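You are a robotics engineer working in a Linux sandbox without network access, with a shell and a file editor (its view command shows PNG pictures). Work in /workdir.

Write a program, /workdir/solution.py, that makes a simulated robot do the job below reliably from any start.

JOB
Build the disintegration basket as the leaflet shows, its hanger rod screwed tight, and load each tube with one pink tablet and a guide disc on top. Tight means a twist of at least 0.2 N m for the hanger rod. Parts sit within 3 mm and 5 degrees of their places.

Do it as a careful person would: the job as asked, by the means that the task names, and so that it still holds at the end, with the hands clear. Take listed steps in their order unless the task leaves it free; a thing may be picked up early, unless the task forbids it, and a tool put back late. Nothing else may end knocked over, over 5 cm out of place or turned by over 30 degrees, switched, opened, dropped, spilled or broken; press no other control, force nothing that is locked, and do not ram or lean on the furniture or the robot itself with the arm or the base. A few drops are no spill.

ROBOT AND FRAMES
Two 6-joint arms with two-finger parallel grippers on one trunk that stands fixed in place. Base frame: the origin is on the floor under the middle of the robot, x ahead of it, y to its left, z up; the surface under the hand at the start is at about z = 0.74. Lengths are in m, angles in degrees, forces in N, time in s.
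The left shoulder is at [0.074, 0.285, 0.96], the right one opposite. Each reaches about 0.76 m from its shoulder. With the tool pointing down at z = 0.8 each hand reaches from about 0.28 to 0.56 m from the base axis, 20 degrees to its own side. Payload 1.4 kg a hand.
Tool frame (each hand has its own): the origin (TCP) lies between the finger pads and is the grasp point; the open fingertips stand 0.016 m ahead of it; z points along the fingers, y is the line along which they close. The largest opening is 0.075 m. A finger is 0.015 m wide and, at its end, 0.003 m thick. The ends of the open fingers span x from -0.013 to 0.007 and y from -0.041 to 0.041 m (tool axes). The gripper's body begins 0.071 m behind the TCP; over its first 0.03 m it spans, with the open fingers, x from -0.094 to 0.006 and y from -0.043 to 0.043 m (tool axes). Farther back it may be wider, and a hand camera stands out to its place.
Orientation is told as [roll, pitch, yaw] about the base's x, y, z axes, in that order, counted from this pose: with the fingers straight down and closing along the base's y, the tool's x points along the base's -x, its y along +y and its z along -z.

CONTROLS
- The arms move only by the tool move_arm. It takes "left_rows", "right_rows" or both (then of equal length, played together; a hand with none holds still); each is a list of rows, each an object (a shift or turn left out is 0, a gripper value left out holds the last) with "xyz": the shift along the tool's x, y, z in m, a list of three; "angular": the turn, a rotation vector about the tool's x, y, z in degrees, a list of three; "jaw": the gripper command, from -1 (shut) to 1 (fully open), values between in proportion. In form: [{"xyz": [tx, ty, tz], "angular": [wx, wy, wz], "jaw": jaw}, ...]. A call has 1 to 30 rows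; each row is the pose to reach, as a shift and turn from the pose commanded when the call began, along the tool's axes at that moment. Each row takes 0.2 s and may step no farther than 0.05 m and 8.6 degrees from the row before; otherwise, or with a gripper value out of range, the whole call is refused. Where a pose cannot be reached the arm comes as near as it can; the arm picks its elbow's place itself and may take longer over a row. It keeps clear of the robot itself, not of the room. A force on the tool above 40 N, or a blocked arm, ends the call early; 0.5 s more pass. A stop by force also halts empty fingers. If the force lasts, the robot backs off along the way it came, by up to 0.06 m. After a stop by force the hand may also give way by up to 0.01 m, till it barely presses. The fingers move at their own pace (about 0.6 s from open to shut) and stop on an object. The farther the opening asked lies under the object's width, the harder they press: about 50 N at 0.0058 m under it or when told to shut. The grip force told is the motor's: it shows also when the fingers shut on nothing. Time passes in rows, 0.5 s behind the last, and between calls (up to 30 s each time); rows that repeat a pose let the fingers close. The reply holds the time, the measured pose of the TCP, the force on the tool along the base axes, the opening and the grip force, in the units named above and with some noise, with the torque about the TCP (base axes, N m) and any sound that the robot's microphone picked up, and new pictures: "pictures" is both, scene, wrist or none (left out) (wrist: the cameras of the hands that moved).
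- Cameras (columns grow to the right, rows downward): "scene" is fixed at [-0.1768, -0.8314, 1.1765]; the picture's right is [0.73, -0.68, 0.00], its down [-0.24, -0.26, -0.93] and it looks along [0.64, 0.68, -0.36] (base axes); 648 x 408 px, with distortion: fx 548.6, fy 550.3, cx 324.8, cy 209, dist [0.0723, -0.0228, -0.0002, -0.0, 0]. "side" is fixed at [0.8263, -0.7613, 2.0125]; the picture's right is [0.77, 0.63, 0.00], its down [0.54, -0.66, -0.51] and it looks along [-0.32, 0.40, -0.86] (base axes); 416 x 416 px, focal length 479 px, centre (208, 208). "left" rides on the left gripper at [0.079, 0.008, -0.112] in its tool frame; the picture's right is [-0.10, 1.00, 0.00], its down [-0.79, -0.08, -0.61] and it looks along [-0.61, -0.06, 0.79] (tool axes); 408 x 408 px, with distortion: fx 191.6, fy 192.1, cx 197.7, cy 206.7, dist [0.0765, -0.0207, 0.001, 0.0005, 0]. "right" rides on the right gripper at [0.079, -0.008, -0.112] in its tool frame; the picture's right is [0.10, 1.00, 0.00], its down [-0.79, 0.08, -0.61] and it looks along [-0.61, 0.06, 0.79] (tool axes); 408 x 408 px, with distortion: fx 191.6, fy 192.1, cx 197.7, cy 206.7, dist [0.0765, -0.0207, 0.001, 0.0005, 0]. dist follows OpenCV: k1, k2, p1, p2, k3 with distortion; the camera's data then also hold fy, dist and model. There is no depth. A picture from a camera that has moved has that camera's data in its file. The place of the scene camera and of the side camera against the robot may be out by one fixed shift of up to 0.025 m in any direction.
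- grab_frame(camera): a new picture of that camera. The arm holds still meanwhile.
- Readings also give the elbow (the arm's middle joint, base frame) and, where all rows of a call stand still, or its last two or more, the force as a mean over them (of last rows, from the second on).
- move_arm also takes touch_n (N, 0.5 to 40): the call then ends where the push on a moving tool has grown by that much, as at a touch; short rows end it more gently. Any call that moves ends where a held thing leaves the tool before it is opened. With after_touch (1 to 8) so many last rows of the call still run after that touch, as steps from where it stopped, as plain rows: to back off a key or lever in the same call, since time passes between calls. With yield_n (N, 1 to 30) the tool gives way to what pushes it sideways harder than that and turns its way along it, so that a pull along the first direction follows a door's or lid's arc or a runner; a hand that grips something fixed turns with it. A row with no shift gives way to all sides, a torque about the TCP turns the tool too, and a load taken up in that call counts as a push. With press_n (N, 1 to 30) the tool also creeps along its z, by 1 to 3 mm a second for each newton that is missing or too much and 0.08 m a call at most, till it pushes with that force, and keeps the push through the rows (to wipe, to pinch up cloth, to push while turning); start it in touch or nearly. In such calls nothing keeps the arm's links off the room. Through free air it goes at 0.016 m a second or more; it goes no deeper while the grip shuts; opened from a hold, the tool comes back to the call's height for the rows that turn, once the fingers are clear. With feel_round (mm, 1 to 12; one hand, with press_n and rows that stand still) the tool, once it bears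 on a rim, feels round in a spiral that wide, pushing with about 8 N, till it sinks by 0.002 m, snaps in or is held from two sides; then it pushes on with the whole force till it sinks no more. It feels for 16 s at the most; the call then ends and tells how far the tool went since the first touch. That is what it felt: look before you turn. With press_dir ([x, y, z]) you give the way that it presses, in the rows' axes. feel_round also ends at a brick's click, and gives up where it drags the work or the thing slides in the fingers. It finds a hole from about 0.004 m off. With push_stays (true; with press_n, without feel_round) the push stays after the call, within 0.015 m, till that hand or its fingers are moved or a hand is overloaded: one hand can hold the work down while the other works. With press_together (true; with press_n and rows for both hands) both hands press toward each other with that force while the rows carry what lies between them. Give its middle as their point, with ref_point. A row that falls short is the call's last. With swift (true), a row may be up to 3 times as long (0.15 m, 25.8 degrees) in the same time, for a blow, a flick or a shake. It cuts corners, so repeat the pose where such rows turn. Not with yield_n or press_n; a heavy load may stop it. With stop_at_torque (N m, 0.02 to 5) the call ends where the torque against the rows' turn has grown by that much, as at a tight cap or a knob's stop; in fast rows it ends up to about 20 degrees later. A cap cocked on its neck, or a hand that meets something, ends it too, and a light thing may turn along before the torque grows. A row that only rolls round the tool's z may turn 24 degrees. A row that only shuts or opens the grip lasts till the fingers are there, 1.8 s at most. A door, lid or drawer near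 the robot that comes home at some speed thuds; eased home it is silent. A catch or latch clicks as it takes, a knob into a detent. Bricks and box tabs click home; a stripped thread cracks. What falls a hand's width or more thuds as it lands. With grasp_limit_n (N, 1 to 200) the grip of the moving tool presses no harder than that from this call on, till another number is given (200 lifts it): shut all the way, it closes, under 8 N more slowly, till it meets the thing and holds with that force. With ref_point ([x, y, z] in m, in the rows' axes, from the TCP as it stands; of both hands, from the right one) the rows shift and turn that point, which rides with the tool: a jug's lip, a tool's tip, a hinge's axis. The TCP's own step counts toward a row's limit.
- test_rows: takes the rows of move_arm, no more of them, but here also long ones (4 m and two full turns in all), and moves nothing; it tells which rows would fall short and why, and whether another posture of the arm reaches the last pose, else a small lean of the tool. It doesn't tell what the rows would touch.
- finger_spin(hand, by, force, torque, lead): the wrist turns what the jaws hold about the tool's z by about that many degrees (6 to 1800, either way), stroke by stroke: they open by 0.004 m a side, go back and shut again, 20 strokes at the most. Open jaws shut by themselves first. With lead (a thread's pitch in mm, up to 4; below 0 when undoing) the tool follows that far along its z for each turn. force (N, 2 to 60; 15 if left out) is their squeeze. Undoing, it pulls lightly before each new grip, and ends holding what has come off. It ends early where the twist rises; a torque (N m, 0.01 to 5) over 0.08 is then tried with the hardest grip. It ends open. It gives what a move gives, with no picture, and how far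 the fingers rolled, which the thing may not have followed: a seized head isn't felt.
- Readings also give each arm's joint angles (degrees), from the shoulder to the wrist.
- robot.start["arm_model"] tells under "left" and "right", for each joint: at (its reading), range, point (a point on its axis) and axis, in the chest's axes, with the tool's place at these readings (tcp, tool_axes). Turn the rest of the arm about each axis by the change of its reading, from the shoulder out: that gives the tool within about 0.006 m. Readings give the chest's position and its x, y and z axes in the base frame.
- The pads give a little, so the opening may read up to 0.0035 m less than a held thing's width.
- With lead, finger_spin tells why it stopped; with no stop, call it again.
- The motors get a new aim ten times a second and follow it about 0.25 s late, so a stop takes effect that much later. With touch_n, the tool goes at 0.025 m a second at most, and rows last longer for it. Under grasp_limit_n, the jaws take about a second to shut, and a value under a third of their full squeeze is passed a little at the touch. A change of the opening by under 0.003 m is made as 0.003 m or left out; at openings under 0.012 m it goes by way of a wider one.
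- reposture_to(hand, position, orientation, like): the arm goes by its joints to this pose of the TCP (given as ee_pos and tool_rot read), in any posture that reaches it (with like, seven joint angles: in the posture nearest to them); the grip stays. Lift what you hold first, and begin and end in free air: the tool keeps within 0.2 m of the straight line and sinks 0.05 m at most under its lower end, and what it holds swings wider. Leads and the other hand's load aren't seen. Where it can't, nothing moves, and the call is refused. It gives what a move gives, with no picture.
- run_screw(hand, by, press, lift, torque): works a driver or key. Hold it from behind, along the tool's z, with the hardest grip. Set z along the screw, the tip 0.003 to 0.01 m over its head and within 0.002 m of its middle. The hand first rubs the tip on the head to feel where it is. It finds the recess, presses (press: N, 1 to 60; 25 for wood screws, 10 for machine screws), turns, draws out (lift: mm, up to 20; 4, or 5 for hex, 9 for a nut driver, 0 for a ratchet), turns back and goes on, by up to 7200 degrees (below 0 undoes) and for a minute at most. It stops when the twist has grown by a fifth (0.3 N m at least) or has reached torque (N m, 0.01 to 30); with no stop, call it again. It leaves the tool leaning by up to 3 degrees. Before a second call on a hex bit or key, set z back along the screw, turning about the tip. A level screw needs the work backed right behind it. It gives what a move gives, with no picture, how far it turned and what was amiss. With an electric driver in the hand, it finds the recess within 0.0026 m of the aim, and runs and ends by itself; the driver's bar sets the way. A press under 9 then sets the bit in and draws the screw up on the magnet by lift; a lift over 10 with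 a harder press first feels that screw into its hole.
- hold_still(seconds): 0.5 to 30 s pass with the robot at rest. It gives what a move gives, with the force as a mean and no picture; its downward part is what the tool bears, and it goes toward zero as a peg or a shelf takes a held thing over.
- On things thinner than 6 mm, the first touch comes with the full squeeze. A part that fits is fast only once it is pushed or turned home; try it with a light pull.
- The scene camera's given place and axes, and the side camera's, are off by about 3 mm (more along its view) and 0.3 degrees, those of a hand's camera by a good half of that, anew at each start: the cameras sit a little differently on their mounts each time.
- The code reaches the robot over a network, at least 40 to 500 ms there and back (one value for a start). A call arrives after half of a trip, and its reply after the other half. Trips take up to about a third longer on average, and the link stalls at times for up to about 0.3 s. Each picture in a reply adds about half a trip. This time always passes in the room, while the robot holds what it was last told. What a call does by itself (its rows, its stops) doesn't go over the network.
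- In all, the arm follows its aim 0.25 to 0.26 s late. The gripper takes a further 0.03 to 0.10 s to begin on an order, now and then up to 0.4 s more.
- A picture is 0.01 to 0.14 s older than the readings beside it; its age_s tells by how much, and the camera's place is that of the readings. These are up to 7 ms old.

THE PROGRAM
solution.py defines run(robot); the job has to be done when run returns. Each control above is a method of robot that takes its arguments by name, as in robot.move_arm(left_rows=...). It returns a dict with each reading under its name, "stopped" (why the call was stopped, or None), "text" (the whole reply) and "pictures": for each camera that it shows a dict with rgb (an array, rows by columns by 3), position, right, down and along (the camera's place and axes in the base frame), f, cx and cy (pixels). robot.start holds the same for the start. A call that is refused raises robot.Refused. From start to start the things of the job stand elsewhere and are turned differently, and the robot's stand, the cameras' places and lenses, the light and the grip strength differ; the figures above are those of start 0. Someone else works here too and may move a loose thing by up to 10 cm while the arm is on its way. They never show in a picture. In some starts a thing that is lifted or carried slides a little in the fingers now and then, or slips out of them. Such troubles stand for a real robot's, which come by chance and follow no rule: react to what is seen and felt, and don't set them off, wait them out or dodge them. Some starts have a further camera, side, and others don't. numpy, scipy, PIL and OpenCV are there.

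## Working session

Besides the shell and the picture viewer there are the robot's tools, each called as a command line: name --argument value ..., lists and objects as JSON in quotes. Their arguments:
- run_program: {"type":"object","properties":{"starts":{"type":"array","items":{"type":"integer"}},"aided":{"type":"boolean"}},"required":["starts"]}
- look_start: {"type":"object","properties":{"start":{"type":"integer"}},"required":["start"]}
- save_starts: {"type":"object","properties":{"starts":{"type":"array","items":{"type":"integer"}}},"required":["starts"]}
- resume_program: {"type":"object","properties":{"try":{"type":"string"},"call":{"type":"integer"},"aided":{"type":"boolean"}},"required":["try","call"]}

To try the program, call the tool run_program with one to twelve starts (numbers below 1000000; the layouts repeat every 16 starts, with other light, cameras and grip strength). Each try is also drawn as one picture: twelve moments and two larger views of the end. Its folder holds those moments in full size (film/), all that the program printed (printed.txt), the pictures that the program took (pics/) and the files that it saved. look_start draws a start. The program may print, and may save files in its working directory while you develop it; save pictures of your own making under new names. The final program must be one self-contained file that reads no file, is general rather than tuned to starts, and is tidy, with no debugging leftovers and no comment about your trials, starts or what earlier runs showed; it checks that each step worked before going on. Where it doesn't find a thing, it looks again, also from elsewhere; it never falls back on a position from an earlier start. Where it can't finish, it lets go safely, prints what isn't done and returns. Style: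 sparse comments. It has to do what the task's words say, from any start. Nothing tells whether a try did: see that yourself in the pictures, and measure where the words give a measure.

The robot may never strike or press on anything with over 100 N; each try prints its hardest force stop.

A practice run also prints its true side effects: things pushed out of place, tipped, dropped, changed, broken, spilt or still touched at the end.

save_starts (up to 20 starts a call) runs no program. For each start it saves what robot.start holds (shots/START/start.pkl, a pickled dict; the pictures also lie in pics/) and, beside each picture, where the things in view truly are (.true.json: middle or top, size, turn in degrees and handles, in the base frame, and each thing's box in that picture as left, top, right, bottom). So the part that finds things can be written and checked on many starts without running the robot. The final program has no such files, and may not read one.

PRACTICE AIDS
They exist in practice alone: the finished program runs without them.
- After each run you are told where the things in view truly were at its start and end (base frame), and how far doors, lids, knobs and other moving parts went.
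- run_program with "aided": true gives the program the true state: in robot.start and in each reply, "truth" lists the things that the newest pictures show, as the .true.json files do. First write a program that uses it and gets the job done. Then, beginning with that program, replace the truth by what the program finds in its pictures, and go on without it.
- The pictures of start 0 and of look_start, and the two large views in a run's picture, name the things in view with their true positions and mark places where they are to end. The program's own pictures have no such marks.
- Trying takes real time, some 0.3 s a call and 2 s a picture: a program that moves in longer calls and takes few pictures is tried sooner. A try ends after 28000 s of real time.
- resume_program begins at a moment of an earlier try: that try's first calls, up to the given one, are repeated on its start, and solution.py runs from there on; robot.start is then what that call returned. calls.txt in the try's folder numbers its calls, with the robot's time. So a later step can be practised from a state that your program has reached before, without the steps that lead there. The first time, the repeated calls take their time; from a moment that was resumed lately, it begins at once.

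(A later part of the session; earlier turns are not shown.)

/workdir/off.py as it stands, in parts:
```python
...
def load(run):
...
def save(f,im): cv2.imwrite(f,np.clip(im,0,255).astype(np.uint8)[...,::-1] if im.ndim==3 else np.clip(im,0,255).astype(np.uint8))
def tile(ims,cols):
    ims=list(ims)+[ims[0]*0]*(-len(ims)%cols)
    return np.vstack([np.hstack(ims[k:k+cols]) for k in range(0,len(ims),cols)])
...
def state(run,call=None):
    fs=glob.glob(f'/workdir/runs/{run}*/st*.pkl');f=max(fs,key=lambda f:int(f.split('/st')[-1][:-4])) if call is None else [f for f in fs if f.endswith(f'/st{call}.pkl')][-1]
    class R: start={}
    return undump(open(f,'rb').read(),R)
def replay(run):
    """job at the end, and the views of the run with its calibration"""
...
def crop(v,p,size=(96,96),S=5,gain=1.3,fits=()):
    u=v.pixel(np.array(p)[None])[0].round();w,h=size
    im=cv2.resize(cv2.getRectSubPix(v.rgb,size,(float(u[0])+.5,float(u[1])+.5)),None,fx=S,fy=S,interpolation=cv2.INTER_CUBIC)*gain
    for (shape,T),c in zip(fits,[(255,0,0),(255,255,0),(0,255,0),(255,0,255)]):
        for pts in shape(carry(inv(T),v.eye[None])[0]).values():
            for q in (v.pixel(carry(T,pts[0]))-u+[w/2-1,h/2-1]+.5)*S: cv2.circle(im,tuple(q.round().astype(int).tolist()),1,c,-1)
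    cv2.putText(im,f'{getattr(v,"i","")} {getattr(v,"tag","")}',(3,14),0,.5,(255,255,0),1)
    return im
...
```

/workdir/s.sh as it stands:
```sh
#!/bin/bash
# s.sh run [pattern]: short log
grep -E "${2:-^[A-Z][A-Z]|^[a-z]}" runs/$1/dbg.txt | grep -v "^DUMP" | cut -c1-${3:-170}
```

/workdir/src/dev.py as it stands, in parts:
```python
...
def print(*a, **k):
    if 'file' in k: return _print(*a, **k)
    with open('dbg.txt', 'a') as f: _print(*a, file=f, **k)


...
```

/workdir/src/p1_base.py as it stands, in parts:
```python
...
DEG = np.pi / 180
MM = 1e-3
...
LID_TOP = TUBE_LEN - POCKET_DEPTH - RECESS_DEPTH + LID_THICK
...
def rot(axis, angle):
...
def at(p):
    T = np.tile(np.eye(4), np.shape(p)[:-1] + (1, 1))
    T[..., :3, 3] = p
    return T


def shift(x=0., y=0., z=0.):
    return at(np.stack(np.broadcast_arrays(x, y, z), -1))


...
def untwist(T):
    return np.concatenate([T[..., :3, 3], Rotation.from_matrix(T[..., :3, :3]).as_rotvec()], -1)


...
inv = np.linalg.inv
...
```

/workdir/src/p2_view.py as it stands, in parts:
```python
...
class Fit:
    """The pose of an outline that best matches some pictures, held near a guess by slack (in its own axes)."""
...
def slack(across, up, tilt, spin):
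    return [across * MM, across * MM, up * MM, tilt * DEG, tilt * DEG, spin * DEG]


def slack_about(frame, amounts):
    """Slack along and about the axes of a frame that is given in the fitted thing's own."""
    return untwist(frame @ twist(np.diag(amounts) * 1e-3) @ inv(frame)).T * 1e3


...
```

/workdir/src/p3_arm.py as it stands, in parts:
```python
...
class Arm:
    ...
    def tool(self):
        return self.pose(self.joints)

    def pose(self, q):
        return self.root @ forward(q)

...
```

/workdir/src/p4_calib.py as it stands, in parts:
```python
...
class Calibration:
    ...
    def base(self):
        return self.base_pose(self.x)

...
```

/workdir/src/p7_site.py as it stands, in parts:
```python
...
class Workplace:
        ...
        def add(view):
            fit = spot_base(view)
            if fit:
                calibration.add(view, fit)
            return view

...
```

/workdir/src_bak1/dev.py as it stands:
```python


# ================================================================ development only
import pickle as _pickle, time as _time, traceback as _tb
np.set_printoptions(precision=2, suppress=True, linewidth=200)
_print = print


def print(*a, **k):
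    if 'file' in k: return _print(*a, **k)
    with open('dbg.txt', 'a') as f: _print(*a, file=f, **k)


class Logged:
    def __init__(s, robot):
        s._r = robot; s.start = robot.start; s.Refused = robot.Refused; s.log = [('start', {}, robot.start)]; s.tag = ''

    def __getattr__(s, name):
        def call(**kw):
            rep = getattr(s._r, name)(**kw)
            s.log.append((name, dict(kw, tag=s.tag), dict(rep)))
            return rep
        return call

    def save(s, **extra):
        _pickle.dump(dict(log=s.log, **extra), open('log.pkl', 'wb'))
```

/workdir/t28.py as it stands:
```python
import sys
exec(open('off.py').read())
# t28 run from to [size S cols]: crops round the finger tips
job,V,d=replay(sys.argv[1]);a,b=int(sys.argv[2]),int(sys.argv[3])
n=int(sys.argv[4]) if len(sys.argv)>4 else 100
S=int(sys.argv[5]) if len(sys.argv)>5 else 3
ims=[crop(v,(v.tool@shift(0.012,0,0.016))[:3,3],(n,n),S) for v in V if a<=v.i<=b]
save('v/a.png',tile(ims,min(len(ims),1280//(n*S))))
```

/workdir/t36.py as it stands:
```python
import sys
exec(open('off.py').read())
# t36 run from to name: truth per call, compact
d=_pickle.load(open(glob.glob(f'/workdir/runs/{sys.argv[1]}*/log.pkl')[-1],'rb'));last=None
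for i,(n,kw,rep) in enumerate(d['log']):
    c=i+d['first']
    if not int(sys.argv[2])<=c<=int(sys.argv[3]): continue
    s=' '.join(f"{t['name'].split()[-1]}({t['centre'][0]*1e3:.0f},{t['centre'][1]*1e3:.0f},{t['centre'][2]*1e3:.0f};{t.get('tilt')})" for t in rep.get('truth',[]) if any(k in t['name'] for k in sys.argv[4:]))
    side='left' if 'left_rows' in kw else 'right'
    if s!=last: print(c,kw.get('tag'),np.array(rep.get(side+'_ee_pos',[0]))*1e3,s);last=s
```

View /workdir/start0/pics/000_scene.png

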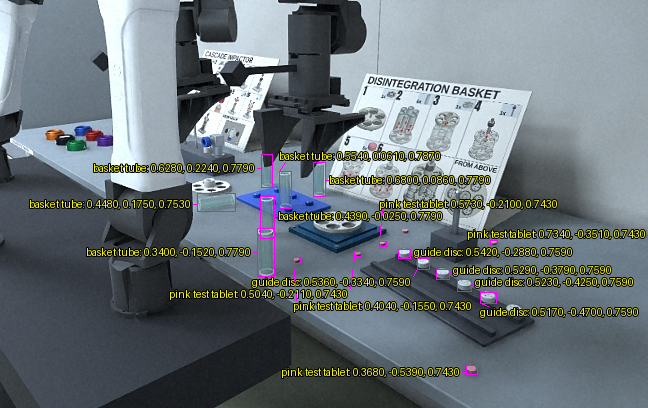

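```bash
cd /workdir && ./s.sh 027_start35 | cut -c1-200; ls runs/027_start35 | head -80
```

```text
calibration 19 [1.8 1.  2.6 1.5 2.  2.2 1.7 1.3 1.4 2.4 4.  2.6 1.8 1.4 1.7 2.5 1.4 1.8 2.2] [ 0.43 -0.06 -0.  ] [array([ 0.31,  0.45,  0.22,  3.44,  0.89, -3.64]), array
tube [(0.66, 584, 350, 780), (0.64, 570, 133, 753), (0.6, 560, -11, 778), (0.56, 510, 262, 787), (0.49, 462, 42, 778), (0.47, 255, 74, 779)]
top plate [(0.89, 292, -98, 749)]
rod [(0.64, 583, -266, 758), (0.21, 163, -103, 760)]
disc [(0.93, 363, -211, 757), (0.93, 364, -257, 756), (0.9, 365, -304, 756), (0.8, 367, -396, 756), (0.8, 366, -350, 756), (0.79, 369, -442, 755), (0.46, 288, 471, 745), 
tablet [(0.96, 294, 123, 744), (0.86, 544, -122, 742), (0.85, 481, -461, 742), (0.84, 238, -275, 744), (0.8, 477, -409, 742), (0.77, 442, -276, 742), (0.34, 657, 70, 765)
TUBE 4 [462.38  42.44 779.  ] ('right', 3.2, True, 35, 35) call 30
TUBE 5 [255.03  74.26 778.84] ('right', 3.9, True, 15, 15) call 59
TUBE 0 [509.79 261.75 786.89] ('left', 3.2, True, 35, 35) call 98
TUBE 1 [559.94 -10.68 778.92] ('right', 3.4, True, 30, 30) call 133
TUBE 3 [584.21 350.5  779.08] ('left', 5.9, True, 36, 35) call 168
TUBE 2 [569.69 133.34 752.97] ('left', 5.2, False, 29, 60) call 195
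SETBACK the left arm was stopped: stopped in row 5 (left hand): the arm was blocked (forearm on something outside); the commanded pose is now the measured one call 209
tube [(0.61, 251, 27, 779)]
top plate [(0.96, 292, -98, 748)]
rod [(0.63, 583, -266, 758), (0.24, 163, -149, 759)]
disc [(0.96, 365, -257, 756), (0.92, 363, -211, 756), (0.86, 366, -303, 756), (0.82, 367, -349, 756), (0.82, 369, -442, 755), (0.75, 367, -395, 755), (0.7, 289, 546, 743)
tablet [(0.88, 294, 123, 744), (0.83, 239, -274, 745), (0.82, 441, -275, 743), (0.78, 482, -461, 741), (0.73, 478, -410, 742), (0.71, 544, -122, 742)]
TUBE 2 [251.08  27.38 778.92] ('left', 6.0, True, 40, 40) call 236
SETBACK no clear way call 237
tube [(0.56, 251, 27, 779)]
top plate [(0.97, 292, -98, 748)]
rod [(0.69, 583, -266, 758), (0.24, 163, -130, 760)]
disc [(0.94, 367, -349, 757), (0.94, 364, -211, 756), (0.93, 368, -396, 756), (0.9, 366, -303, 756), (0.9, 365, -257, 756), (0.82, 369, -442, 755), (0.43, 651, 576, 743),
tablet [(0.99, 294, 123, 744), (0.89, 482, -461, 742), (0.88, 544, -122, 743), (0.88, 442, -276, 743), (0.85, 479, -410, 741), (0.83, 239, -275, 743), (0.21, 476, 519, 74
TUBE 2 [251.1   27.28 778.92] ('left', 6.0, True, 35, 35) call 253
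SETBACK no clear way call 254
tube [(0.6, 251, 27, 779)]
top plate [(0.93, 293, -98, 747)]
rod [(0.72, 584, -266, 757), (0.3, 163, -143, 759)]
disc [(0.93, 366, -304, 755), (0.92, 369, -396, 755), (0.92, 365, -257, 756), (0.91, 364, -211, 756), (0.9, 368, -350, 755), (0.8, 370, -443, 755), (0.56, 650, 574, 745),
tablet [(0.9, 478, -410, 741), (0.89, 482, -462, 740), (0.89, 294, 123, 744), (0.86, 443, -276, 742), (0.84, 544, -122, 742), (0.8, 239, -275, 743)]
TUBE 2 [250.97  27.4  778.95] ('left', 6.1, True, 25, 25) call 270
SETBACK no clear way call 271
tube [(0.53, 251, 28, 779)]
top plate [(0.94, 292, -98, 748)]
rod [(0.64, 583, -266, 758)]
disc [(0.96, 366, -303, 756), (0.96, 365, -257, 756), (0.92, 364, -211, 757), (0.91, 367, -349, 757), (0.76, 369, -442, 756), (0.74, 367, -395, 756), (0.48, 651, 575, 744
tablet [(0.9, 294, 123, 744), (0.88, 442, -276, 743), (0.85, 478, -410, 742), (0.82, 482, -461, 742), (0.8, 239, -275, 742), (0.76, 544, -122, 741)]
TUBE 2 [251.13  27.62 778.81] ('left', 6.1, True, 40, 40) call 287
SETBACK no clear way call 288
tube [(0.61, 251, 27, 779)]
top plate [(0.94, 292, -98, 749)]
rod [(0.68, 583, -266, 759), (0.23, 163, -126, 760)]
disc [(0.92, 367, -350, 757), (0.91, 366, -303, 756), (0.89, 365, -257, 757), (0.89, 364, -211, 757), (0.86, 369, -442, 757), (0.85, 368, -395, 757), (0.51, 289, 546, 742
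tablet [(0.96, 482, -461, 742), (0.88, 442, -276, 743), (0.87, 544, -122, 742), (0.87, 478, -410, 742), (0.81, 294, 123, 744), (0.76, 239, -275, 743)]
TUBE 2 [251.15  27.16 778.99] ('right', 7.3, True, 20, 20) call 304
TOP PLATE 0 [292.12 -97.86 749.29] ('right', 3.2, True, 20, 20) call 330
SETBACK the top plate does not go in call 436
tube []
top plate [(0.99, 255, -3, 749)]
rod [(0.74, 583, -266, 758), (0.27, 792, -321, 760), (0.25, 162, -146, 760)]
disc [(0.96, 363, -211, 757), (0.93, 367, -349, 756), (0.93, 365, -257, 756), (0.91, 365, -303, 757), (0.91, 368, -396, 756), (0.9, 369, -442, 756), (0.73, 289, 543, 744)
tablet [(0.93, 294, 123, 745), (0.9, 442, -276, 743), (0.87, 544, -122, 743), (0.86, 478, -409, 742), (0.86, 239, -275, 744), (0.82, 482, -461, 741), (0.21, 486, 534, 743
TOP PLATE 0 [254.53  -3.28 749.58] ('right', 3.3, True, 20, 20) call 463
ROD 0 [ 583.39 -265.92  830.  ] ('right', 3.5, True, 25, 25) call 487
STROKE 0 18 0.025 [0.08, 0.0, 0.11]
STROKE 1 18 0.0246 [0.08, -0.02, 0.07]
STROKE 2 18 0.025 [-0.07, 0.08, 0.06]
STROKE 3 18 0.0246 [-0.2, 0.17, 0.06]
STROKE 4 18 0.0246 [-0.19, 0.14, 0.09]
STROKE 5 18 0.0246 [-0.11, 0.05, 0.09]
STROKE 6 18 0.0246 [0.01, 0.04, 0.14]
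STROKE 7 18 0.0246 [0.07, 0.07, 0.01]
STROKE 8 18 0.0246 [-0.11, 0.1, 0.11]
STROKE 9 18 0.025 [-0.14, 0.09, 0.05]
STROKE 10 18 0.025 [-0.08, 0.01, 0.05]
STROKE 11 18 0.025 [-0.1, -0.06, 0.02]
STROKE 12 18 0.025 [-0.23, 0.09, 0.07]
STROKE 13 18 0.025 [-0.07, -0.02, 0.03]
STROKE 14 18 0.025 [-0.18, 0.07, 0.02]
STROKE 15 18 0.025 [-0.2, 0.11, 0.05]
STROKE 16 18 0.0254 [-0.16, 0.18, 0.1]
STROKE 17 18 0.025 [-0.21, 0.23, 0.02]
STROKE 18 12 0.0246 [-0.02, 0.03, 0.37]
TABLET 5 [ 441.72 -275.81  743.05] ('right', 4.0, True, 15, 15) call 644
TABLET 0 [ 478.08 -409.49  743.1 ] ('right', 4.4, True, 10, 10) call 666
TABLET 4 [ 482.24 -461.48  743.07] ('right', 4.5, True, 10, 10) call 686
SETBACK the tablet missed its tube call 707
tube []
top plate []
rod []
disc [(0.88, 365, -257, 757), (0.87, 366, -303, 756), (0.86, 364, -211, 756), (0.84, 367, -349, 757), (0.77, 368, -395, 756), (0.74, 369, -442, 756), (0.62, 290, 545, 743
tablet [(0.98, 295, 123, 744), (0.88, 544, -122, 743), (0.83, 239, -275, 744)]
TABLET 2 [294.51 123.05 743.19] ('right', 4.8, True, 30, 30) call 724
TABLET 1 [ 238.91 -274.85  743.08] ('right', 5.1, True, 0, 0) call 747
SETBACK the top plate is not in its place call 764
tube []
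top plate []
rod []
disc [(0.94, 364, -211, 756), (0.93, 367, -349, 756), (0.92, 365, -257, 757), (0.91, 366, -303, 756), (0.86, 367, -395, 757), (0.81, 368, -442, 757), (0.41, 657, 575, 759
tablet [(0.86, 253, -96, 743), (0.7, 543, -122, 744), (0.29, 345, 439, 758)]
TABLET 1 [345.33 439.43 758.07] ('left', 4.4, True, 30, 30) call 789
SETBACK the tablet is not where it was call 790
tube []
top plate []
rod []
disc [(0.96, 366, -303, 756), (0.96, 365, -257, 757), (0.92, 364, -211, 757), (0.91, 367, -349, 757), (0.9, 368, -395, 757), (0.86, 370, -442, 756), (0.66, 289, 545, 743)
tablet [(0.87, 253, -95, 744), (0.65, 544, -123, 743), (0.32, 345, 439, 759)]
TABLET 1 [345.25 439.32 758.5 ] ('left', 4.5, True, 30, 30) call 806
SETBACK the tablet is not where it was call 808
tube []
top plate []
rod []
disc [(0.94, 365, -257, 757), (0.94, 364, -211, 757), (0.92, 366, -303, 756), (0.9, 368, -396, 756), (0.9, 367, -350, 757), (0.81, 369, -442, 756), (0.62, 289, 544, 744),
tablet [(0.9, 544, -122, 743), (0.89, 253, -96, 744), (0.48, 658, 70, 766), (0.3, 374, -353, 751)]
TABLET 1 [252.67 -95.74 743.06] ('right', 4.8, True, 0, 0) call 824
SETBACK the top plate is not in its place call 842
tube []
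top plate []
rod []
disc [(0.93, 368, -396, 756), (0.91, 366, -303, 756), (0.9, 369, -442, 756), (0.9, 364, -211, 757), (0.88, 365, -257, 756), (0.88, 367, -349, 756), (0.59, 288, 544, 743),
tablet [(0.85, 254, -95, 744), (0.73, 544, -122, 743), (0.21, 486, 535, 743)]
TABLET 1 [486.14 534.55 743.01] ('left', 4.9, True, 30, 30) call 868
SETBACK the tablet is not where it was call 873
tube []
top plate []
rod []
disc [(0.95, 365, -257, 757), (0.93, 364, -211, 757), (0.92, 366, -303, 756), (0.92, 368, -395, 757), (0.9, 367, -349, 757), (0.89, 369, -442, 757), (0.52, 288, 546, 742)
tablet [(0.89, 254, -95, 744), (0.79, 543, -122, 743), (0.25, 344, 437, 762)]
TABLET 1 [254.05 -94.63 743.06] ('left', 4.9, True, 30, 30) call 889
TABLET 3 [ 543.26 -121.56  743.07] ('right', 5.7, True, 25, 25) call 912
TABLET 4 [458.35 -67.21 844.93] ('right', 9.4, True, 0, 0) call 935
SETBACK the tablet is not where it was call 937
tube []
top plate []
rod []
disc [(0.9, 366, -303, 757), (0.88, 367, -350, 757), (0.88, 365, -257, 756), (0.87, 364, -211, 757), (0.87, 369, -442, 757), (0.85, 368, -395, 757), (0.45, 651, 572, 745)
tablet []
tube []
top plate []
rod []
disc [(0.94, 363, -211, 756), (0.87, 365, -257, 756), (0.86, 367, -350, 756), (0.85, 366, -304, 756), (0.77, 369, -443, 755), (0.77, 368, -396, 756), (0.55, 288, 546, 742
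tablet [(0.22, 347, 441, 762)]
TABLET 4 [347.33 440.55 761.67] ('left', 4.8, True, 25, 25) call 974
SETBACK the tablet is not where it was call 980
tube []
top plate []
rod []
disc [(0.98, 365, -257, 757), (0.96, 364, -211, 757), (0.94, 366, -303, 757), (0.89, 367, -349, 756), (0.85, 368, -395, 756), (0.68, 368, -440, 757), (0.66, 287, 545, 743
tablet []
tube []
top plate []
rod []
disc [(0.91, 365, -257, 756), (0.9, 364, -211, 756), (0.85, 366, -303, 756), (0.83, 369, -443, 755), (0.76, 368, -396, 756), (0.71, 367, -349, 756), (0.56, 287, 545, 742)
tablet []
SETBACK no tablet is in sight call 1019
tube []
top plate []
rod []
disc [(0.97, 365, -303, 757), (0.96, 366, -349, 758), (0.94, 363, -211, 757), (0.92, 367, -395, 758), (0.91, 364, -257, 757), (0.78, 368, -441, 757), (0.46, 289, 546, 742
tablet []
tube []
top plate []
rod []
disc [(0.9, 366, -303, 757), (0.86, 364, -210, 757), (0.84, 364, -257, 757), (0.82, 367, -350, 757), (0.73, 368, -396, 756), (0.72, 369, -442, 756), (0.28, 461, 520, 760)
tablet []
SETBACK no tablet is in sight call 1054
calls.txt
dbg.txt
film
film.png
log.pkl
pics
printed.txt
solution.py
st1019.pkl
st1055.pkl
st133.pkl
st168.pkl
st195.pkl
st209.pkl
st237.pkl
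st254.pkl
st271.pkl
st288.pkl
st30.pkl
st330.pkl
st436.pkl
st487.pkl
st540.pkl
st59.pkl
st644.pkl
st666.pkl
st686.pkl
st707.pkl
st747.pkl
st764.pkl
st790.pkl
st808.pkl
st842.pkl
st873.pkl
st912.pkl
st935.pkl
st937.pkl
st98.pkl
st980.pkl
```

```bash
cd /workdir && cat > t39.py <<'E'
import sys
exec(open('off.py').read())
# t39 run tag from to [n S]: crops round the lid
job,V,d=replay(sys.argv[1]);a,b=int(sys.argv[3]),int(sys.argv[4])
n=int(sys.argv[5]) if len(sys.argv)>5 else 140
S=int(sys.argv[6]) if len(sys.argv)>6 else 3
ims=[crop(v,job.base[:3,3]+[0,0,LID_TOP],(n,n),S) for v in V if a<=v.i<=b and v.tag in sys.argv[2].split(',')]
save('v/a.png',tile(ims,min(len(ims),1280//(n*S))))
E
python3 t39.py 027_start35 out 640 940 140 3; grep -n -E "pink|top plate [0-9]|TABLET" runs/027_start35/dbg.txt | sed -n 1,200p | awk 'NR>22' | cut -c1-110 | head -60
```

```text
830:  top plate 0.69 129 [-0.3   0.66 -1.06] [-0.13 -0.16 -1.49]
832:  top plate 0.68 139 [ 0.08  0.5  -0.17] [-0.15 -0.19 -1.49]
833:  pink 43
857:TABLET 2 [294.51 123.05 743.19] ('right', 4.8, True, 30, 30) call 724
874:  top plate 0.8 157 [-1.32 -1.18 -0.51] [-0.02 -0.06 -1.71]
880:  top plate 0.6 86 [-1.37 -1.17 -0.99] [ 0.05 -0.05 -1.  ]
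882:  top plate 0.75 123 [-1.43 -0.27 -0.06] [ 0.1   0.05 -1.37]
883:  pink 0
885:TABLET 1 [ 238.91 -274.85  743.08] ('right', 5.1, True, 0, 0) call 747
900:  top plate 0.5 108 [ 0.86 -1.44  1.78] [-0.12 -0.13 -1.48]
905:  top plate 0.29 54 [-0.3  -1.18 -0.15] [-0.1   0.01 -1.25]
938:TABLET 1 [345.33 439.43 758.07] ('left', 4.4, True, 30, 30) call 789
964:TABLET 1 [345.25 439.32 758.5 ] ('left', 4.5, True, 30, 30) call 806
991:TABLET 1 [252.67 -95.74 743.06] ('right', 4.8, True, 0, 0) call 824
1006:  top plate 0.55 117 [ 0.87 -1.67  0.99] [-0.04 -0.05 -0.4 ]
1012:  top plate 0.33 62 [-0.1  -0.8  -0.45] [-0.05  0.03 -1.43]
1045:TABLET 1 [486.14 534.55 743.01] ('left', 4.9, True, 30, 30) call 868
1075:TABLET 1 [254.05 -94.63 743.06] ('left', 4.9, True, 30, 30) call 889
1092:  top plate 0.85 156 [-0.1   0.2  -0.53] [ 0.11 -0.03 -1.14]
1098:  top plate 0.77 102 [ 0.38  0.4  -0.87] [ 0.14 -0.05 -1.25]
1100:  top plate 0.8 129 [ 0.04 -0.02  0.03] [ 0.12  0.05 -1.26]
1101:  pink 0
1103:TABLET 3 [ 543.26 -121.56  743.07] ('right', 5.7, True, 25, 25) call 912
1120:  top plate 0.75 153 [-0.81 -0.5  -0.39] [-0.22 -0.12 -1.63]
1126:  top plate 0.77 117 [-0.66 -1.14 -1.51] [-0.08  0.03 -1.52]
1128:  top plate 0.78 141 [-0.99 -0.71 -0.2 ] [-0.14 -0.06 -1.46]
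1129:  pink 0
1131:TABLET 4 [458.35 -67.21 844.93] ('right', 9.4, True, 0, 0) call 935
1178:TABLET 4 [347.33 440.55 761.67] ('left', 4.8, True, 25, 25) call 974
```

View /workdir/v/a.png

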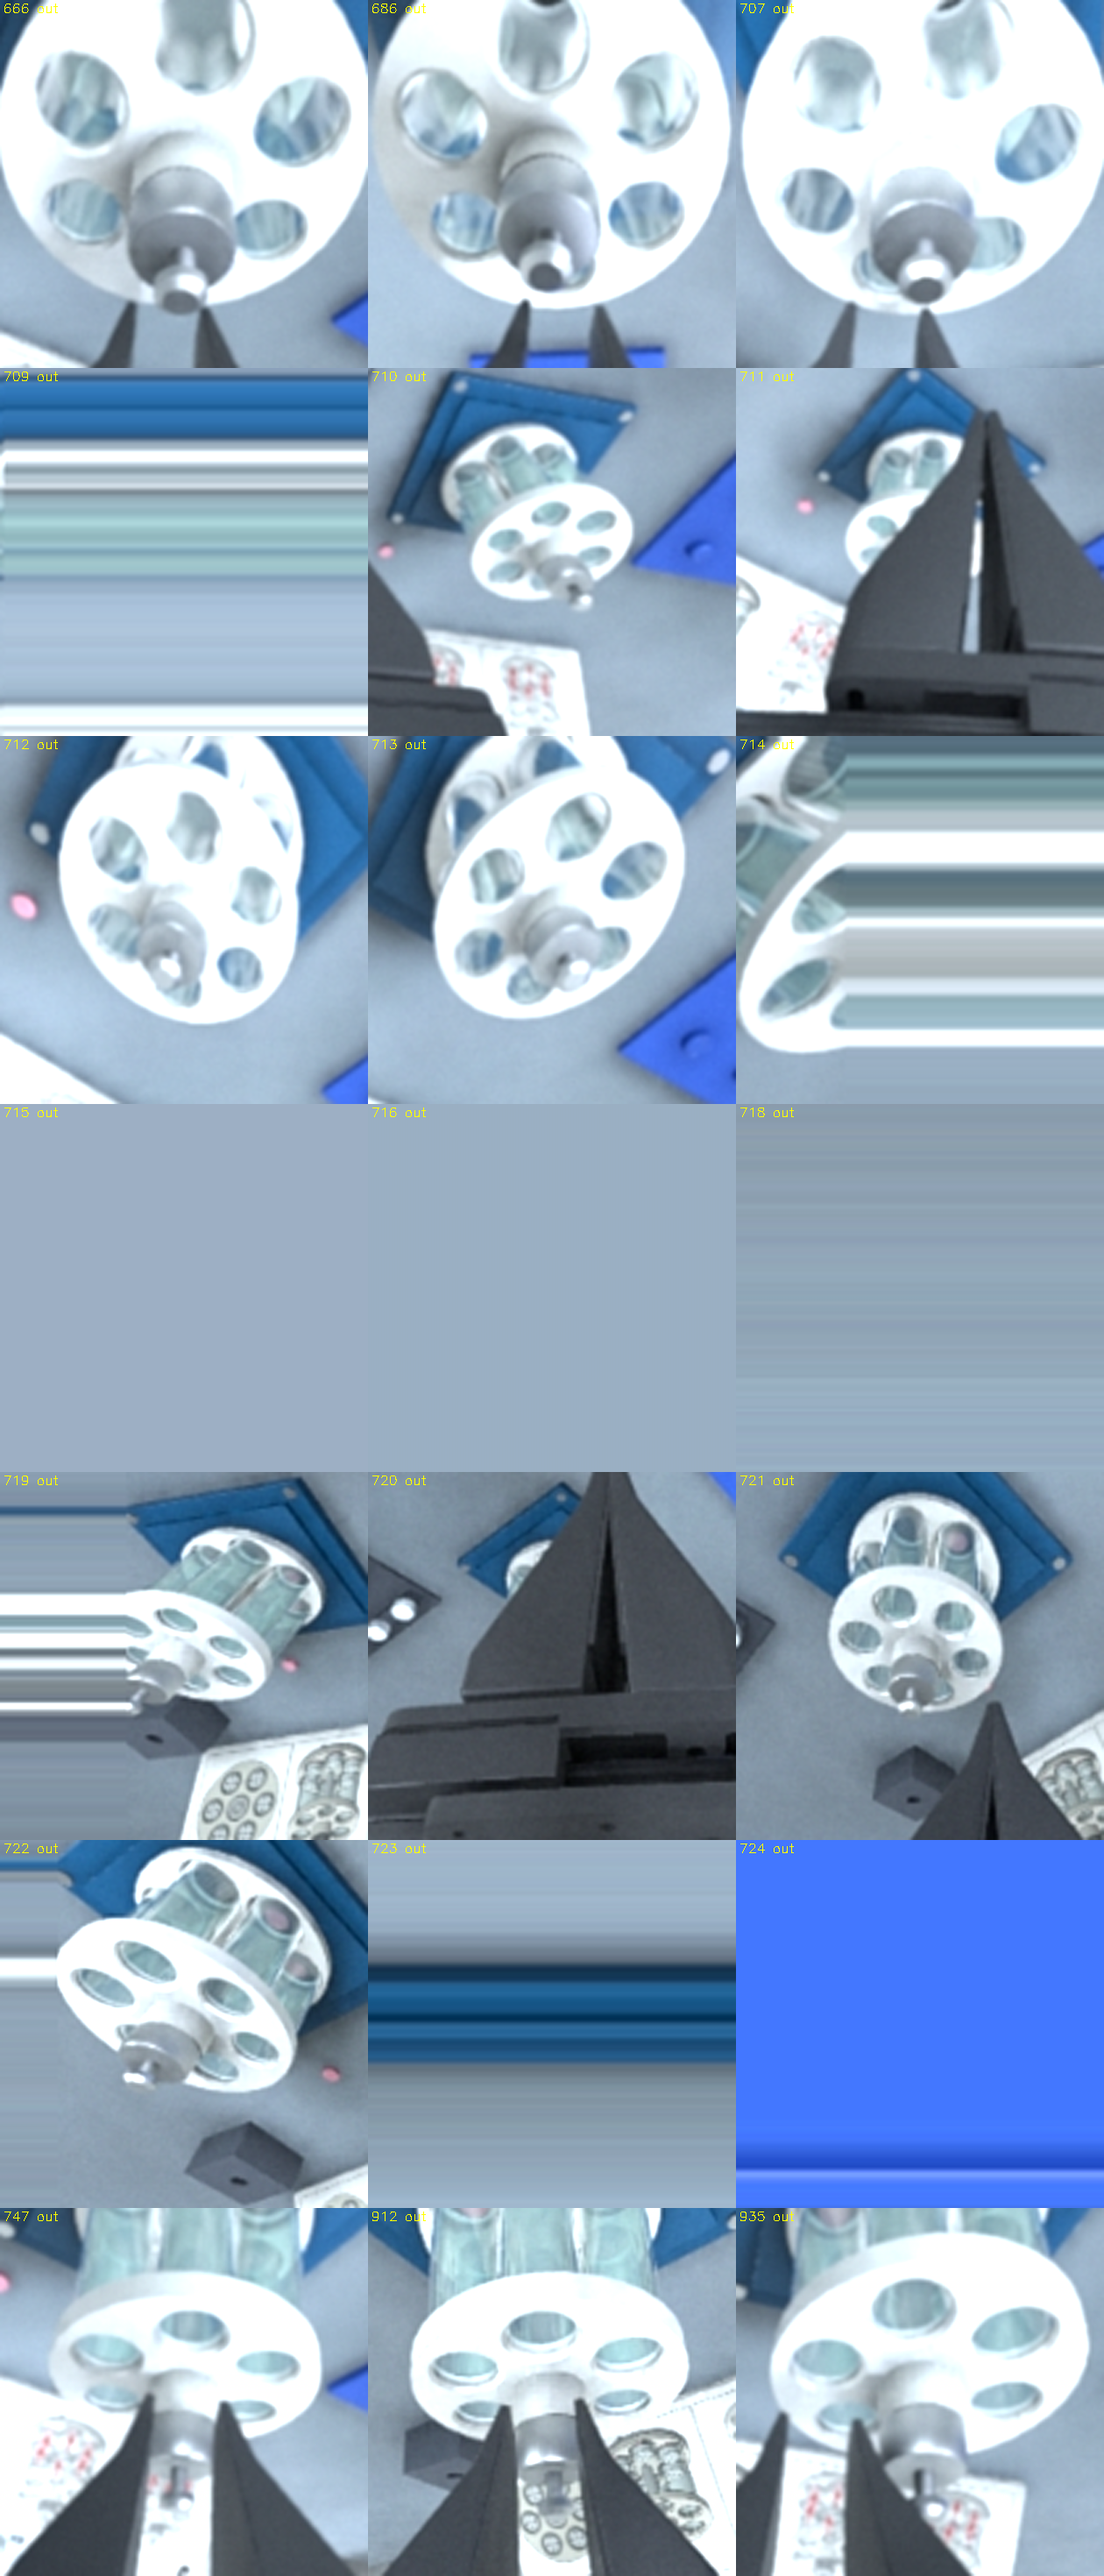

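```bash
cd /workdir && awk '/^TOP PLATE 0 \[292/,/^SETBACK the top plate does/' runs/027_start35/dbg.txt | grep -E "enter|load|lower|sight|width|tips" | cut -c1-140; awk '/^TOP PLATE 0 \[254/,/^ROD/' runs/027_start35/dbg.txt | grep -E "enter|load|lower|sight|width|tips|seated" | cut -c1-140; python3 t36.py 027_start35 335 350 "top plate" | cut -c1-200; for r in 027_start32 027_start34 027_start40 027_start35; do echo $r; grep -E "^  enter" runs/$r/dbg.txt | cut -c9-60 | tr '\n' ';' | tr -s ' ' | cut -c1-900; echo; done
```

```text
  sight top plate 0.93 185 [-1.22 -0.61 -0.37]
  sight top plate 0.83 310 [-0.04 -0.13 -0.27]
  tips 12.066689232229082 [ 0.07 -0.4   0.59]
  width 0.025 22.7
  load [22.    0.13] [-0.6   0.57  0.64] [ 0.31 -2.11 -0.08]
  lower plate 0.65 66 [-1.   -0.21 -0.3 ] [-0.03 -0.04 -0.09]
  load [25.    0.15] [0.7  0.43 1.61] [ 0.29 -4.08  0.12]
  lower plate 0.61 62 [-1.28 -0.02 -0.34] [-0.14  0.08 -0.12]
  enter [0. 0. 0.] [ 0.78 -0.16 -1.07]
  enter [-0.  0.  0.] [ 1.11  0.21 -1.38]
  enter [ 0.09 -1.    0.  ] [ 0.67  0.69 -1.07]
  enter [0.7  0.92 0.  ] [ 0.04 -0.57 -1.25]
  enter [-1.29 -0.23  0.  ] [ 1.44  0.69 -0.76]
  enter [ 1.23 -0.78  0.  ] [ 0.11  0.77 -1.39]
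  enter [-0.42  1.56  0.  ] [ 0.71  0.31 -1.38]
  enter [-0.82 -1.57  0.  ] [ 1.31  1.29 -0.85]
  enter [1.81 0.66 0.  ] [-0.34 -0.38 -1.31]
  enter [-1.92  0.79  0.  ] [ 1.62  0.05 -1.42]
  enter [ 0.95 -2.02  0.  ] [ 0.16  0.93 -1.41]
  enter [0.71 2.28 0.  ] [-0.06 -0.82 -1.48]
  enter [-2.2  -1.27  0.  ] [6.4  4.58 3.14]
  enter [ 2.63 -0.58  0.  ] [-0.66  0.93 -1.55]
  enter [-1.64  2.33  0.  ] [ 1.46 -0.51 -0.86]
  enter [-0.38 -2.98  0.  ] [4.83 3.37 3.07]
  sight top plate 0.91 180 [-1.33 -0.92 -1.27]
  sight top plate 0.87 314 [-0.1  -0.07 -0.01]
  tips 11.02249530127674 [-0.47 -0.82 -0.46]
  width 0.025 22.0
  load [117.     0.74] [ 0.21  0.12 -0.75] [0.45 0.03 0.12]
  lower plate 0.65 66 [-0.56 -0.18 -0.21] [-0.12  0.1  -0.01]
  load [118.     0.74] [ 0.12 -0.01 -0.11] [0.14 0.19 0.15]
  lower plate 0.57 58 [-0.71 -0.08 -0.22] [-0.06 -0.08  0.03]
  enter [0. 0. 0.] [-0.72 -0.25 -4.97]
  seated 0.77 [-0.32 -0.75 -0.23 -0.4  -0.13 -0.45]
335 at [0.] 
027_start32
[0. 0. 0.] [ 0.61 -0.41 -4.17];[0. 0. 0.] [ 0.11 -1.46 -6.11];[0. 0. 0.] [ 1.5 -1.95 -3.26];[-0. 0. 0.] [ 2.02 -1.92 -1.92];[ 0.09 -1. 0. ] [ 0.22 -0.4 -6.32];[0. 0. 0.] [ 1.37 0.6 -7.94];[0. 0. 0.] [ 4.24 0.75 -1.55];[-0. 0. 0.] [ 1.33 1.45 -5.48];[0. 0. 0.] [ 1.39 0.31 -7.62];[0. 0. 0.] [ 0.41 -0.05 -5.54];[0. 0. 0.] [12.44 4.45 -0.02];[-0. 0. 0.] [13.67 3.9 -0.61];[ 0.09 -1. 0. ] [-0.45 -0.69 -8.97];

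027_start34
[0. 0. 0.] [ 1.03 -0.32 -4.23];[0. 0. 0.] [ 1.18 -0.45 -4.54];[0. 0. 0.] [ 0.98 -1.21 -5.59];[0. 0. 0.] [ 1.24 0.61 -7.02];[0. 0. 0.] [ 0.39 -0.36 -3.87];[0. 0. 0.] [ 0.59 -1.93 -8.78];[0. 0. 0.] [ 0.08 0.28 -5.45];[0. 0. 0.] [7.02 6.29 0.39];[-0. 0. 0.] [8.67 7.52 0.89];[ 0.09 -1. 0. ] [9.76 6.79 0.45];[0.7 0.92 0. ] [12.45 10.66 1.56];[-1.29 -0.23 0. ] [10.58 7.73 0.9 ];[ 1.23 -0.78 0. ] [8.89 7.18 1.02];[-0.42 1.56 0. ] [9.94 9.93 1.17];[-0.82 -1.57 0. ] [9.23 7.45 0.7 ];[1.81 0.66 0. ] [8.77 6.88 0.38];[-1.92 0.79 0. ] [8.77 9.1 0.49];[ 0.95 -2.02 0. ] [8.9 7.43 0.44];[0.71 2.28 0. ] [7.99 7.88 0.37];[-2.2 -1.27 0. ] [ 1.16 0.78 -5.25];

027_start40
[0. 0. 0.] [ 4.8 1.86 -1.46];[-0. 0. 0.] [ 2.03 0.27 -2.7 ];[ 0.09 -1. 0. ] [ 0.84 0.84 -7.81];[0. 0. 0.] [-0.67 1.31 -7.26];[0. 0. 0.] [ 1.33 -0.96 -4.36];[0. 0. 0.] [ 0.72 1.22 -2.88];[-0. 0. 0.] [ 5.86 2.44 -1.24];[ 0.09 -1. 0. ] [ 3.45 1.8 -1.42];[0.7 0.92 0. ] [ 0.55 -0.28 -5.18];[0. 0. 0.] [ 1.55 0.34 -7.53];[0. 0. 0.] [ 1.22 -1.05 -4.34];[0. 0. 0.] [ 0.52 0.35 -5.15];[0. 0. 0.] [-0.83 0.47 -6.8 ];

027_start35
[0. 0. 0.] [ 1.2 1.9 -7.94];[0. 0. 0.] [ 0.97 0.89 -8.39];[0. 0. 0.] [-0.34 -1.1 -7.86];[0. 0. 0.] [ 0.58 1.34 -8.64];[0. 0. 0.] [ 1.06 0.15 -8.47];[0. 0. 0.] [-0.36 1.31 -8.95];[0. 0. 0.] [ 0.78 -0.16 -1.07];[-0. 0. 0.] [ 1.11 0.21 -1.38];[ 0.09 -1. 0. ] [ 0.67 0.69 -1.07];[0.7 0.92 0. ] [ 0.04 -0.57 -1.25];[-1.29 -0.23 0. ] [ 1.44 0.69 -0.76];[ 1.23 -0.78 0. ] [ 0.11 0.77 -1.39];[-0.42 1.56 0. ] [ 0.71 0.31 -1.38];[-0.82 -1.57 0. ] [ 1.31 1.29 -0.85];[1.81 0.66 0. ] [-0.34 -0.38 -1.31];[-1.92 0.79 0. ] [ 1.62 0.05 -1.42];[ 0.95 -2.02 0. ] [ 0.16 0.93 -1.41];[0.71 2.28 0. ] [-0.06 -0.82 -1.48];[-2.2 -1.27 0. ] [6.4 4.58 3.14];[ 2.63 -0.58 0. ] [-0.66 0.93 -1.55];[-1.64 2.33 0. ] [ 1.46 -0.51 -0.86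];[-0.38 -2.98 0. ] [4.83 3.37 3.07];[0. 0. 0.] [-0.72 -0.25 -4.97];[0. 0. 0.] [-0.12 -0.21 -7.01];
```

```bash
cd /workdir && cat > t40.py <<'E'
import sys
exec(open('off.py').read())
d=_pickle.load(open(glob.glob(f'/workdir/runs/027_start35*/log.pkl')[-1],'rb'))
names=set()
for n,kw,rep in d['log']:
    for t in rep.get('truth',[]): names.add(t['name'])
print(names)
for i in range(334,346):
    n,kw,rep=d['log'][i];print(i,n,kw.get('tag'),[ (t['name'],t['centre'],t.get('tilt')) for t in rep.get('truth',[]) if 'plate' in t['name']], rep.get('right_width'))
E
python3 t40.py; python3 t28.py 027_start35 335 352 220 2
```

```text
{'guide disc', 'pink test tablet', 'basket tube'}
334 move_arm hover [] 0.0347
335 grab_frame at [] None
336 move_arm at [] 0.0347
337 move_arm at [] 0.0347
338 move_arm at [] 0.0347
339 grab_frame at [] None
340 move_arm at [] 0.025
341 move_arm at [] 0.025
342 move_arm gate [] 0.025
343 move_arm gate [] 0.025
344 move_arm gate [] 0.025
345 move_arm gate [] 0.025
```

View /workdir/v/a.png

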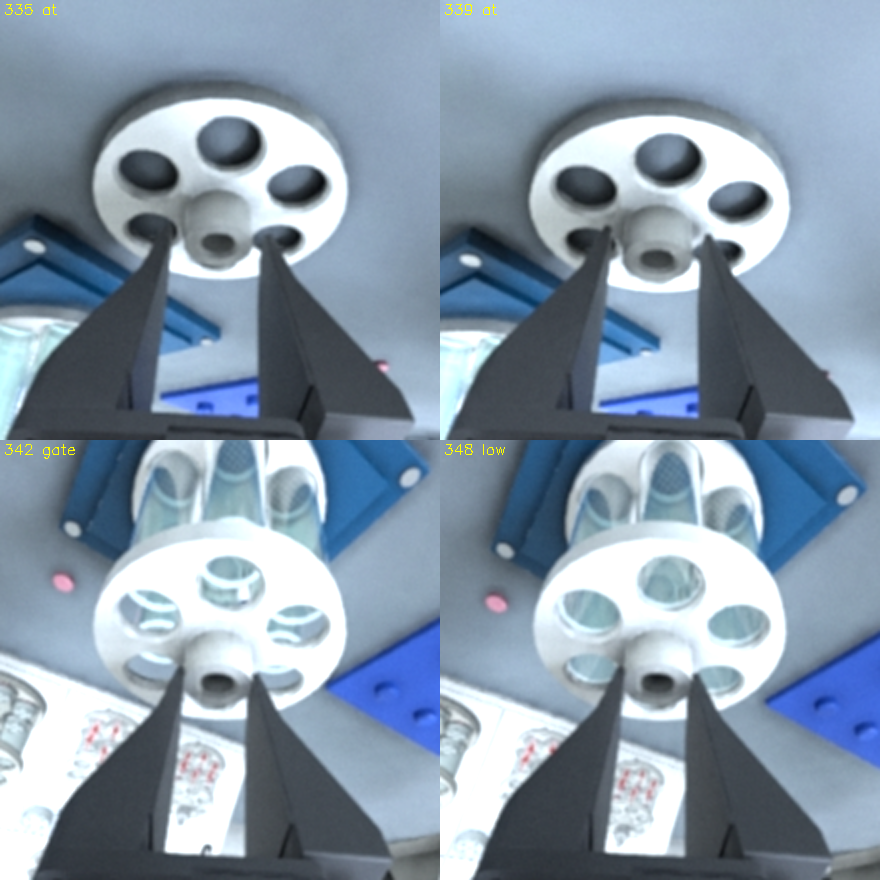

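```bash
cd /workdir && cat > t41.py <<'E'
import sys
exec(open('off.py').read())
job,V,d=replay('027_start35')
a=[v for v in V if v.i==339][0];b=[v for v in V if v.i==342][0]
f=Fit([a],lid_shape,at([.291,-.0986,.749])@state('027_start35',330).loose[0].pose@inv(at(state('027_start35',330).loose[0].place)),slack(4,2,1,4),(6,4,3,2,1.5))
print(state('027_start35',330).loose[0].kind.name,f.quality)
hold=inv(a.tool)@f.pose
import time
for piv in range(-20,21,4):
    t=time.time()
    g=shift(z=.01)@rot(Y,piv*DEG)@shift(z=-.01)@hold
    room=slack_about(inv(g)@shift(z=.01),np.r_[np.array([3,.5,3])*MM,np.array([.7,3,.7])*DEG])
    h=Fit([b],lid_shape,b.tool@g,room,(6,4,3,2,1.5));n=inv(b.tool)@h.pose
    print(piv,h.count,round(h.quality,2),(n-hold)[:3,3]*1e3,untwist(n@inv(hold))[3:]/DEG,round(time.time()-t,2))
E
python3 t41.py; for r in 027_start32 027_start34 027_start40 027_start35; do echo $r; awk '/^(TUBE|TOP|ROD|TABLET|DISC)/{k=$1;n=0} /^  load/{n++; if(n==1) print k,$0}' runs/$r/dbg.txt | tr -s ' ' | cut -c1-90; done
```

```text
top plate 0.02857142857142857
-20 12 0.09 [-0.09 -1.16 38.99] [ -0.35 -23.28  -0.63] 0.02
-16 11 0.09 [ 0.37 -1.18 36.42] [ -0.36 -20.75  -0.58] 0.01
-12 10 0.09 [ 2.62 -0.25 17.57] [ -0.02 -11.89  -0.17] 0.01
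-8 13 0.12 [ 1.02 -1.03 17.11] [ -0.02 -10.71  -0.6 ] 0.01
-4 12 0.11 [ 1.45 -0.03 11.35] [-0.18 -5.59  0.01] 0.01
0 8 0.08 [-0.1   0.03  1.69] [-0.17  2.28  0.11] 0.01
4 11 0.11 [-1.21  1.47 -9.76] [0.74 2.78 0.51] 0.01
8 13 0.12 [-4.03 -0.63 -4.1 ] [ 0.05  3.74 -0.53] 0.01
12 10 0.1 [ -5.57   1.82 -14.89] [0.42 8.82 0.84] 0.01
16 14 0.15 [ -8.25  -0.1  -17.25] [-0.02 14.62 -0.03] 0.01
20 6 0.07 [-11.38  -0.29 -28.81] [ 0.09 21.22 -0.16] 0.01
027_start32
TUBE load [43. 0.59] [-0.13 -0.09 0.24] [ 0.23 -0.56 -0.15]
TUBE load [28. 0.39] [ 0.59 -0.37 -0.15] [ 0.27 0.7 -0.32]
TUBE load [24. 0.33] [-0.11 0.31 0.82] [-0.1 -0.58 0.2 ]
TUBE load [33. 0.52] [ 0.56 -0.13 0.33] [ 0.31 -0.57 -0.18]
TUBE load [45. 0.75] [-0.86 -0.49 0.52] [ 0.57 0.4 -0.4 ]
TUBE load [37. 0.48] [ 0.6 0.59 -0.07] [-0.3 0.23 0.44]
TOP load [130. 0.79] [ 0.69 -0.12 -0.55] [-0.24 -0.04 0.05]
ROD load [109. 0.87] [-0.05 -0.49 -0.04] [ 0.33 1. -0.18]
027_start34
TUBE load [40. 0.57] [ 0.6 -0.61 -0.42] [ 0.4 0.27 -0.28]
TUBE load [41. 0.59] [-0.08 -0.04 -0.22] [-0.24 -0.08 0.17]
TUBE load [36. 0.51] [ 0.87 -0.36 -0.09] [ 0.02 0.43 -0.03]
TUBE load [40. 0.56] [-0.36 0.27 -0.28] [-0.16 0.54 0.11]
TUBE load [27. 0.52] [0.43 0.19 0.47] [-0.15 -0.59 -0.26]
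TUBE load [39. 0.52] [ 0.76 -0.39 -0.02] [ 0.11 0.43 -0.1 ]
TOP load [131. 0.8] [ 0.28 -0.02 -0.37] [0.06 0.26 0.01]
ROD load [110. 0.88] [ 0.27 0.19 -0.66] [ 0.17 1.99 -0.1 ]
TABLET load [4. 0.5] [-0.98 0.01 -0.59] [0. 0.47 0. ]
TABLET load [4. 0.57] [-0.32 -0. -0.19] [-0. 0.15 0. ]
TABLET load [6. 0.75] [-0.51 -0.08 -0.31] [ 0. 1.51 -0.02]
TABLET load [4. 0.67] [-0.46 0.08 -0.24] [-0.01 -0.11 0. ]
TABLET load [3. 0.43] [-1.47 0.06 -1. ] [-0.01 1.82 0.02]
TABLET load [5. 0.62] [-0.46 -0.1 -0.28] [-0.01 0.41 -0.01]
DISC load 0.33 [ 0.18 -0.23 -0.61] [-0.06 0.24 -0. ]
DISC load 0.35 [ 0.13 -0.24 -0.76] [-0.11 0.1 0. ]
DISC load 0.22 [ 0.29 -0.33 -0.04] [0.22 0.6 0. ]
DISC load 0.25 [-0.6 0.03 -0.68] [-0.03 2.04 -0.03]
DISC load 0.16 [-0.33 -0.21 -0.21] [ 0.12 1.32 -0.04]
DISC load 0.12 [-0.14 -0.23 -0.55] [-0.21 2.59 0.11]
DISC load 0.22 [-0.27 -0.05 -0.78] [ 0.09 1.98 -0.02]
DISC load 0.19 [ 0.14 -0.21 0.05] [-0.04 1.39 0.02]
027_start40
TUBE load [38. 0.51] [0.42 0.62 0.43] [-0.24 -0.28 0.18]
TUBE load [40. 0.73] [-0.06 -0.01 0.35] [ 0.25 0.19 -0.14]
TUBE load [42. 0.57] [-0.08 0.2 0.22] [-0.31 0.21 0.22]
TUBE load [30. 0.42] [-0.56 0.29 0.21] [-0.12 -0.64 0.1 ]
TUBE load [28. 0.41] [-0.77 0.45 -1.37] [-0.26 1.01 0.16]
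TUBE load [45. 0.6] [ 0.56 -0.16 -0.68] [ 0.25 0.2 -0.21]
TOP load [106. 0.66] [ 0.83 0.34 -0.72] [-0.42 -0.18 -0.31]
ROD load [119. 0.94] [ 0.38 0.32 -0.02] [ 0.21 1.1 -0.13]
TABLET load [4. 0.57] [-1.09 0.01 -0.67] [0. 0.66 0. ]
TABLET load [5. 0.71] [0.28 0.11 0.11] [-0. 1.18 0.01]
TABLET load [4. 0.57] [0.62 0.15 0.44] [-0.01 0.17 0.01]
TABLET load [6. 0.86] [0.23 0.08 0.17] [-0.01 1.52 0.01]
TABLET load [6. 0.86] [ 0.11 0.02 -0.01] [ 0.01 1.89 -0.01]
TABLET load [7. 1.] [0.1 0.05 0.01] [0.01 0.87 0. ]
DISC load 0.19 [-0.09 -0.16 0.5 ] [ 0.43 0.39 -0. ]
DISC load 0.29 [ 0.23 -0.05 -0.19] [0.05 0.55 0. ]
DISC load 0.18 [ 0.14 -0.08 -0.05] [ 0.17 1.25 -0.06]
DISC load 0.19 [0.14 0.02 0.11] [-0.18 1.09 0.05]
DISC load 0.12 [ 0.19 -0.03 0.08] [-0.05 0.03 0.02]
DISC load 0.17 [0.31 0.08 0.47] [-0.04 2.07 0.01]
027_start35
TUBE load [43. 0.58] [ 0.41 0.36 -0.53] [ 0.27 0.15 -0.17]
TUBE load [33. 0.56] [-0. 0.16 -0.19] [-0.11 -0.16 0.04]
TUBE load [35. 0.49] [ 0.23 -0.32 0.67] [ 0.19 -0.01 -0.14]
TUBE load [33. 0.48] [-0.85 0.12 -0.76] [ 0.1 0.46 -0.06]
TUBE load [36. 0.51] [ 0.56 0.07 -0.37] [-0.02 0.76 0.02]
TUBE load [34. 0.67] [ 0.37 -0.02 -0.24] [ 0.1 -0.04 0.16]
TUBE load [42. 0.55] [ 0.15 -0.2 -0.19] [ 0.28 0.24 -0.1 ]
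TOP load [22. 0.13] [-0.6 0.57 0.64] [ 0.31 -2.11 -0.08]
TOP load [117. 0.74] [ 0.21 0.12 -0.75] [0.45 0.03 0.12]
ROD load [106. 0.85] [0.12 0.26 0.42] [ 0.34 1.49 -0.17]
TABLET load [5. 0.56] [0.61 0.01 0.39] [-0.01 0.51 0. ]
TABLET load [4. 0.57] [0.07 0.13 0.03] [-0.01 0.16 0.01]
TABLET load [4. 0.5] [0.46 0.03 0.3 ] [-0.01 0.37 0. ]
TABLET load [4. 0.5] [-0.75 0.04 -0.52] [-0. 0.96 0.01]
TABLET load [6. 0.67] [0.1 0.03 0.1 ] [-0. 0.15 -0. ]
TABLET load [3. 0.43] [-0.05 0.04 -0.04] [-0. -0.01 0. ]
TABLET load [7. 1.] [-0. -0.05 -0.06] [-0.01 2.43 -0. ]
TABLET load [4. 0.57] [-0.68 0.02 -0.42] [0. 0.37 0. ]
```

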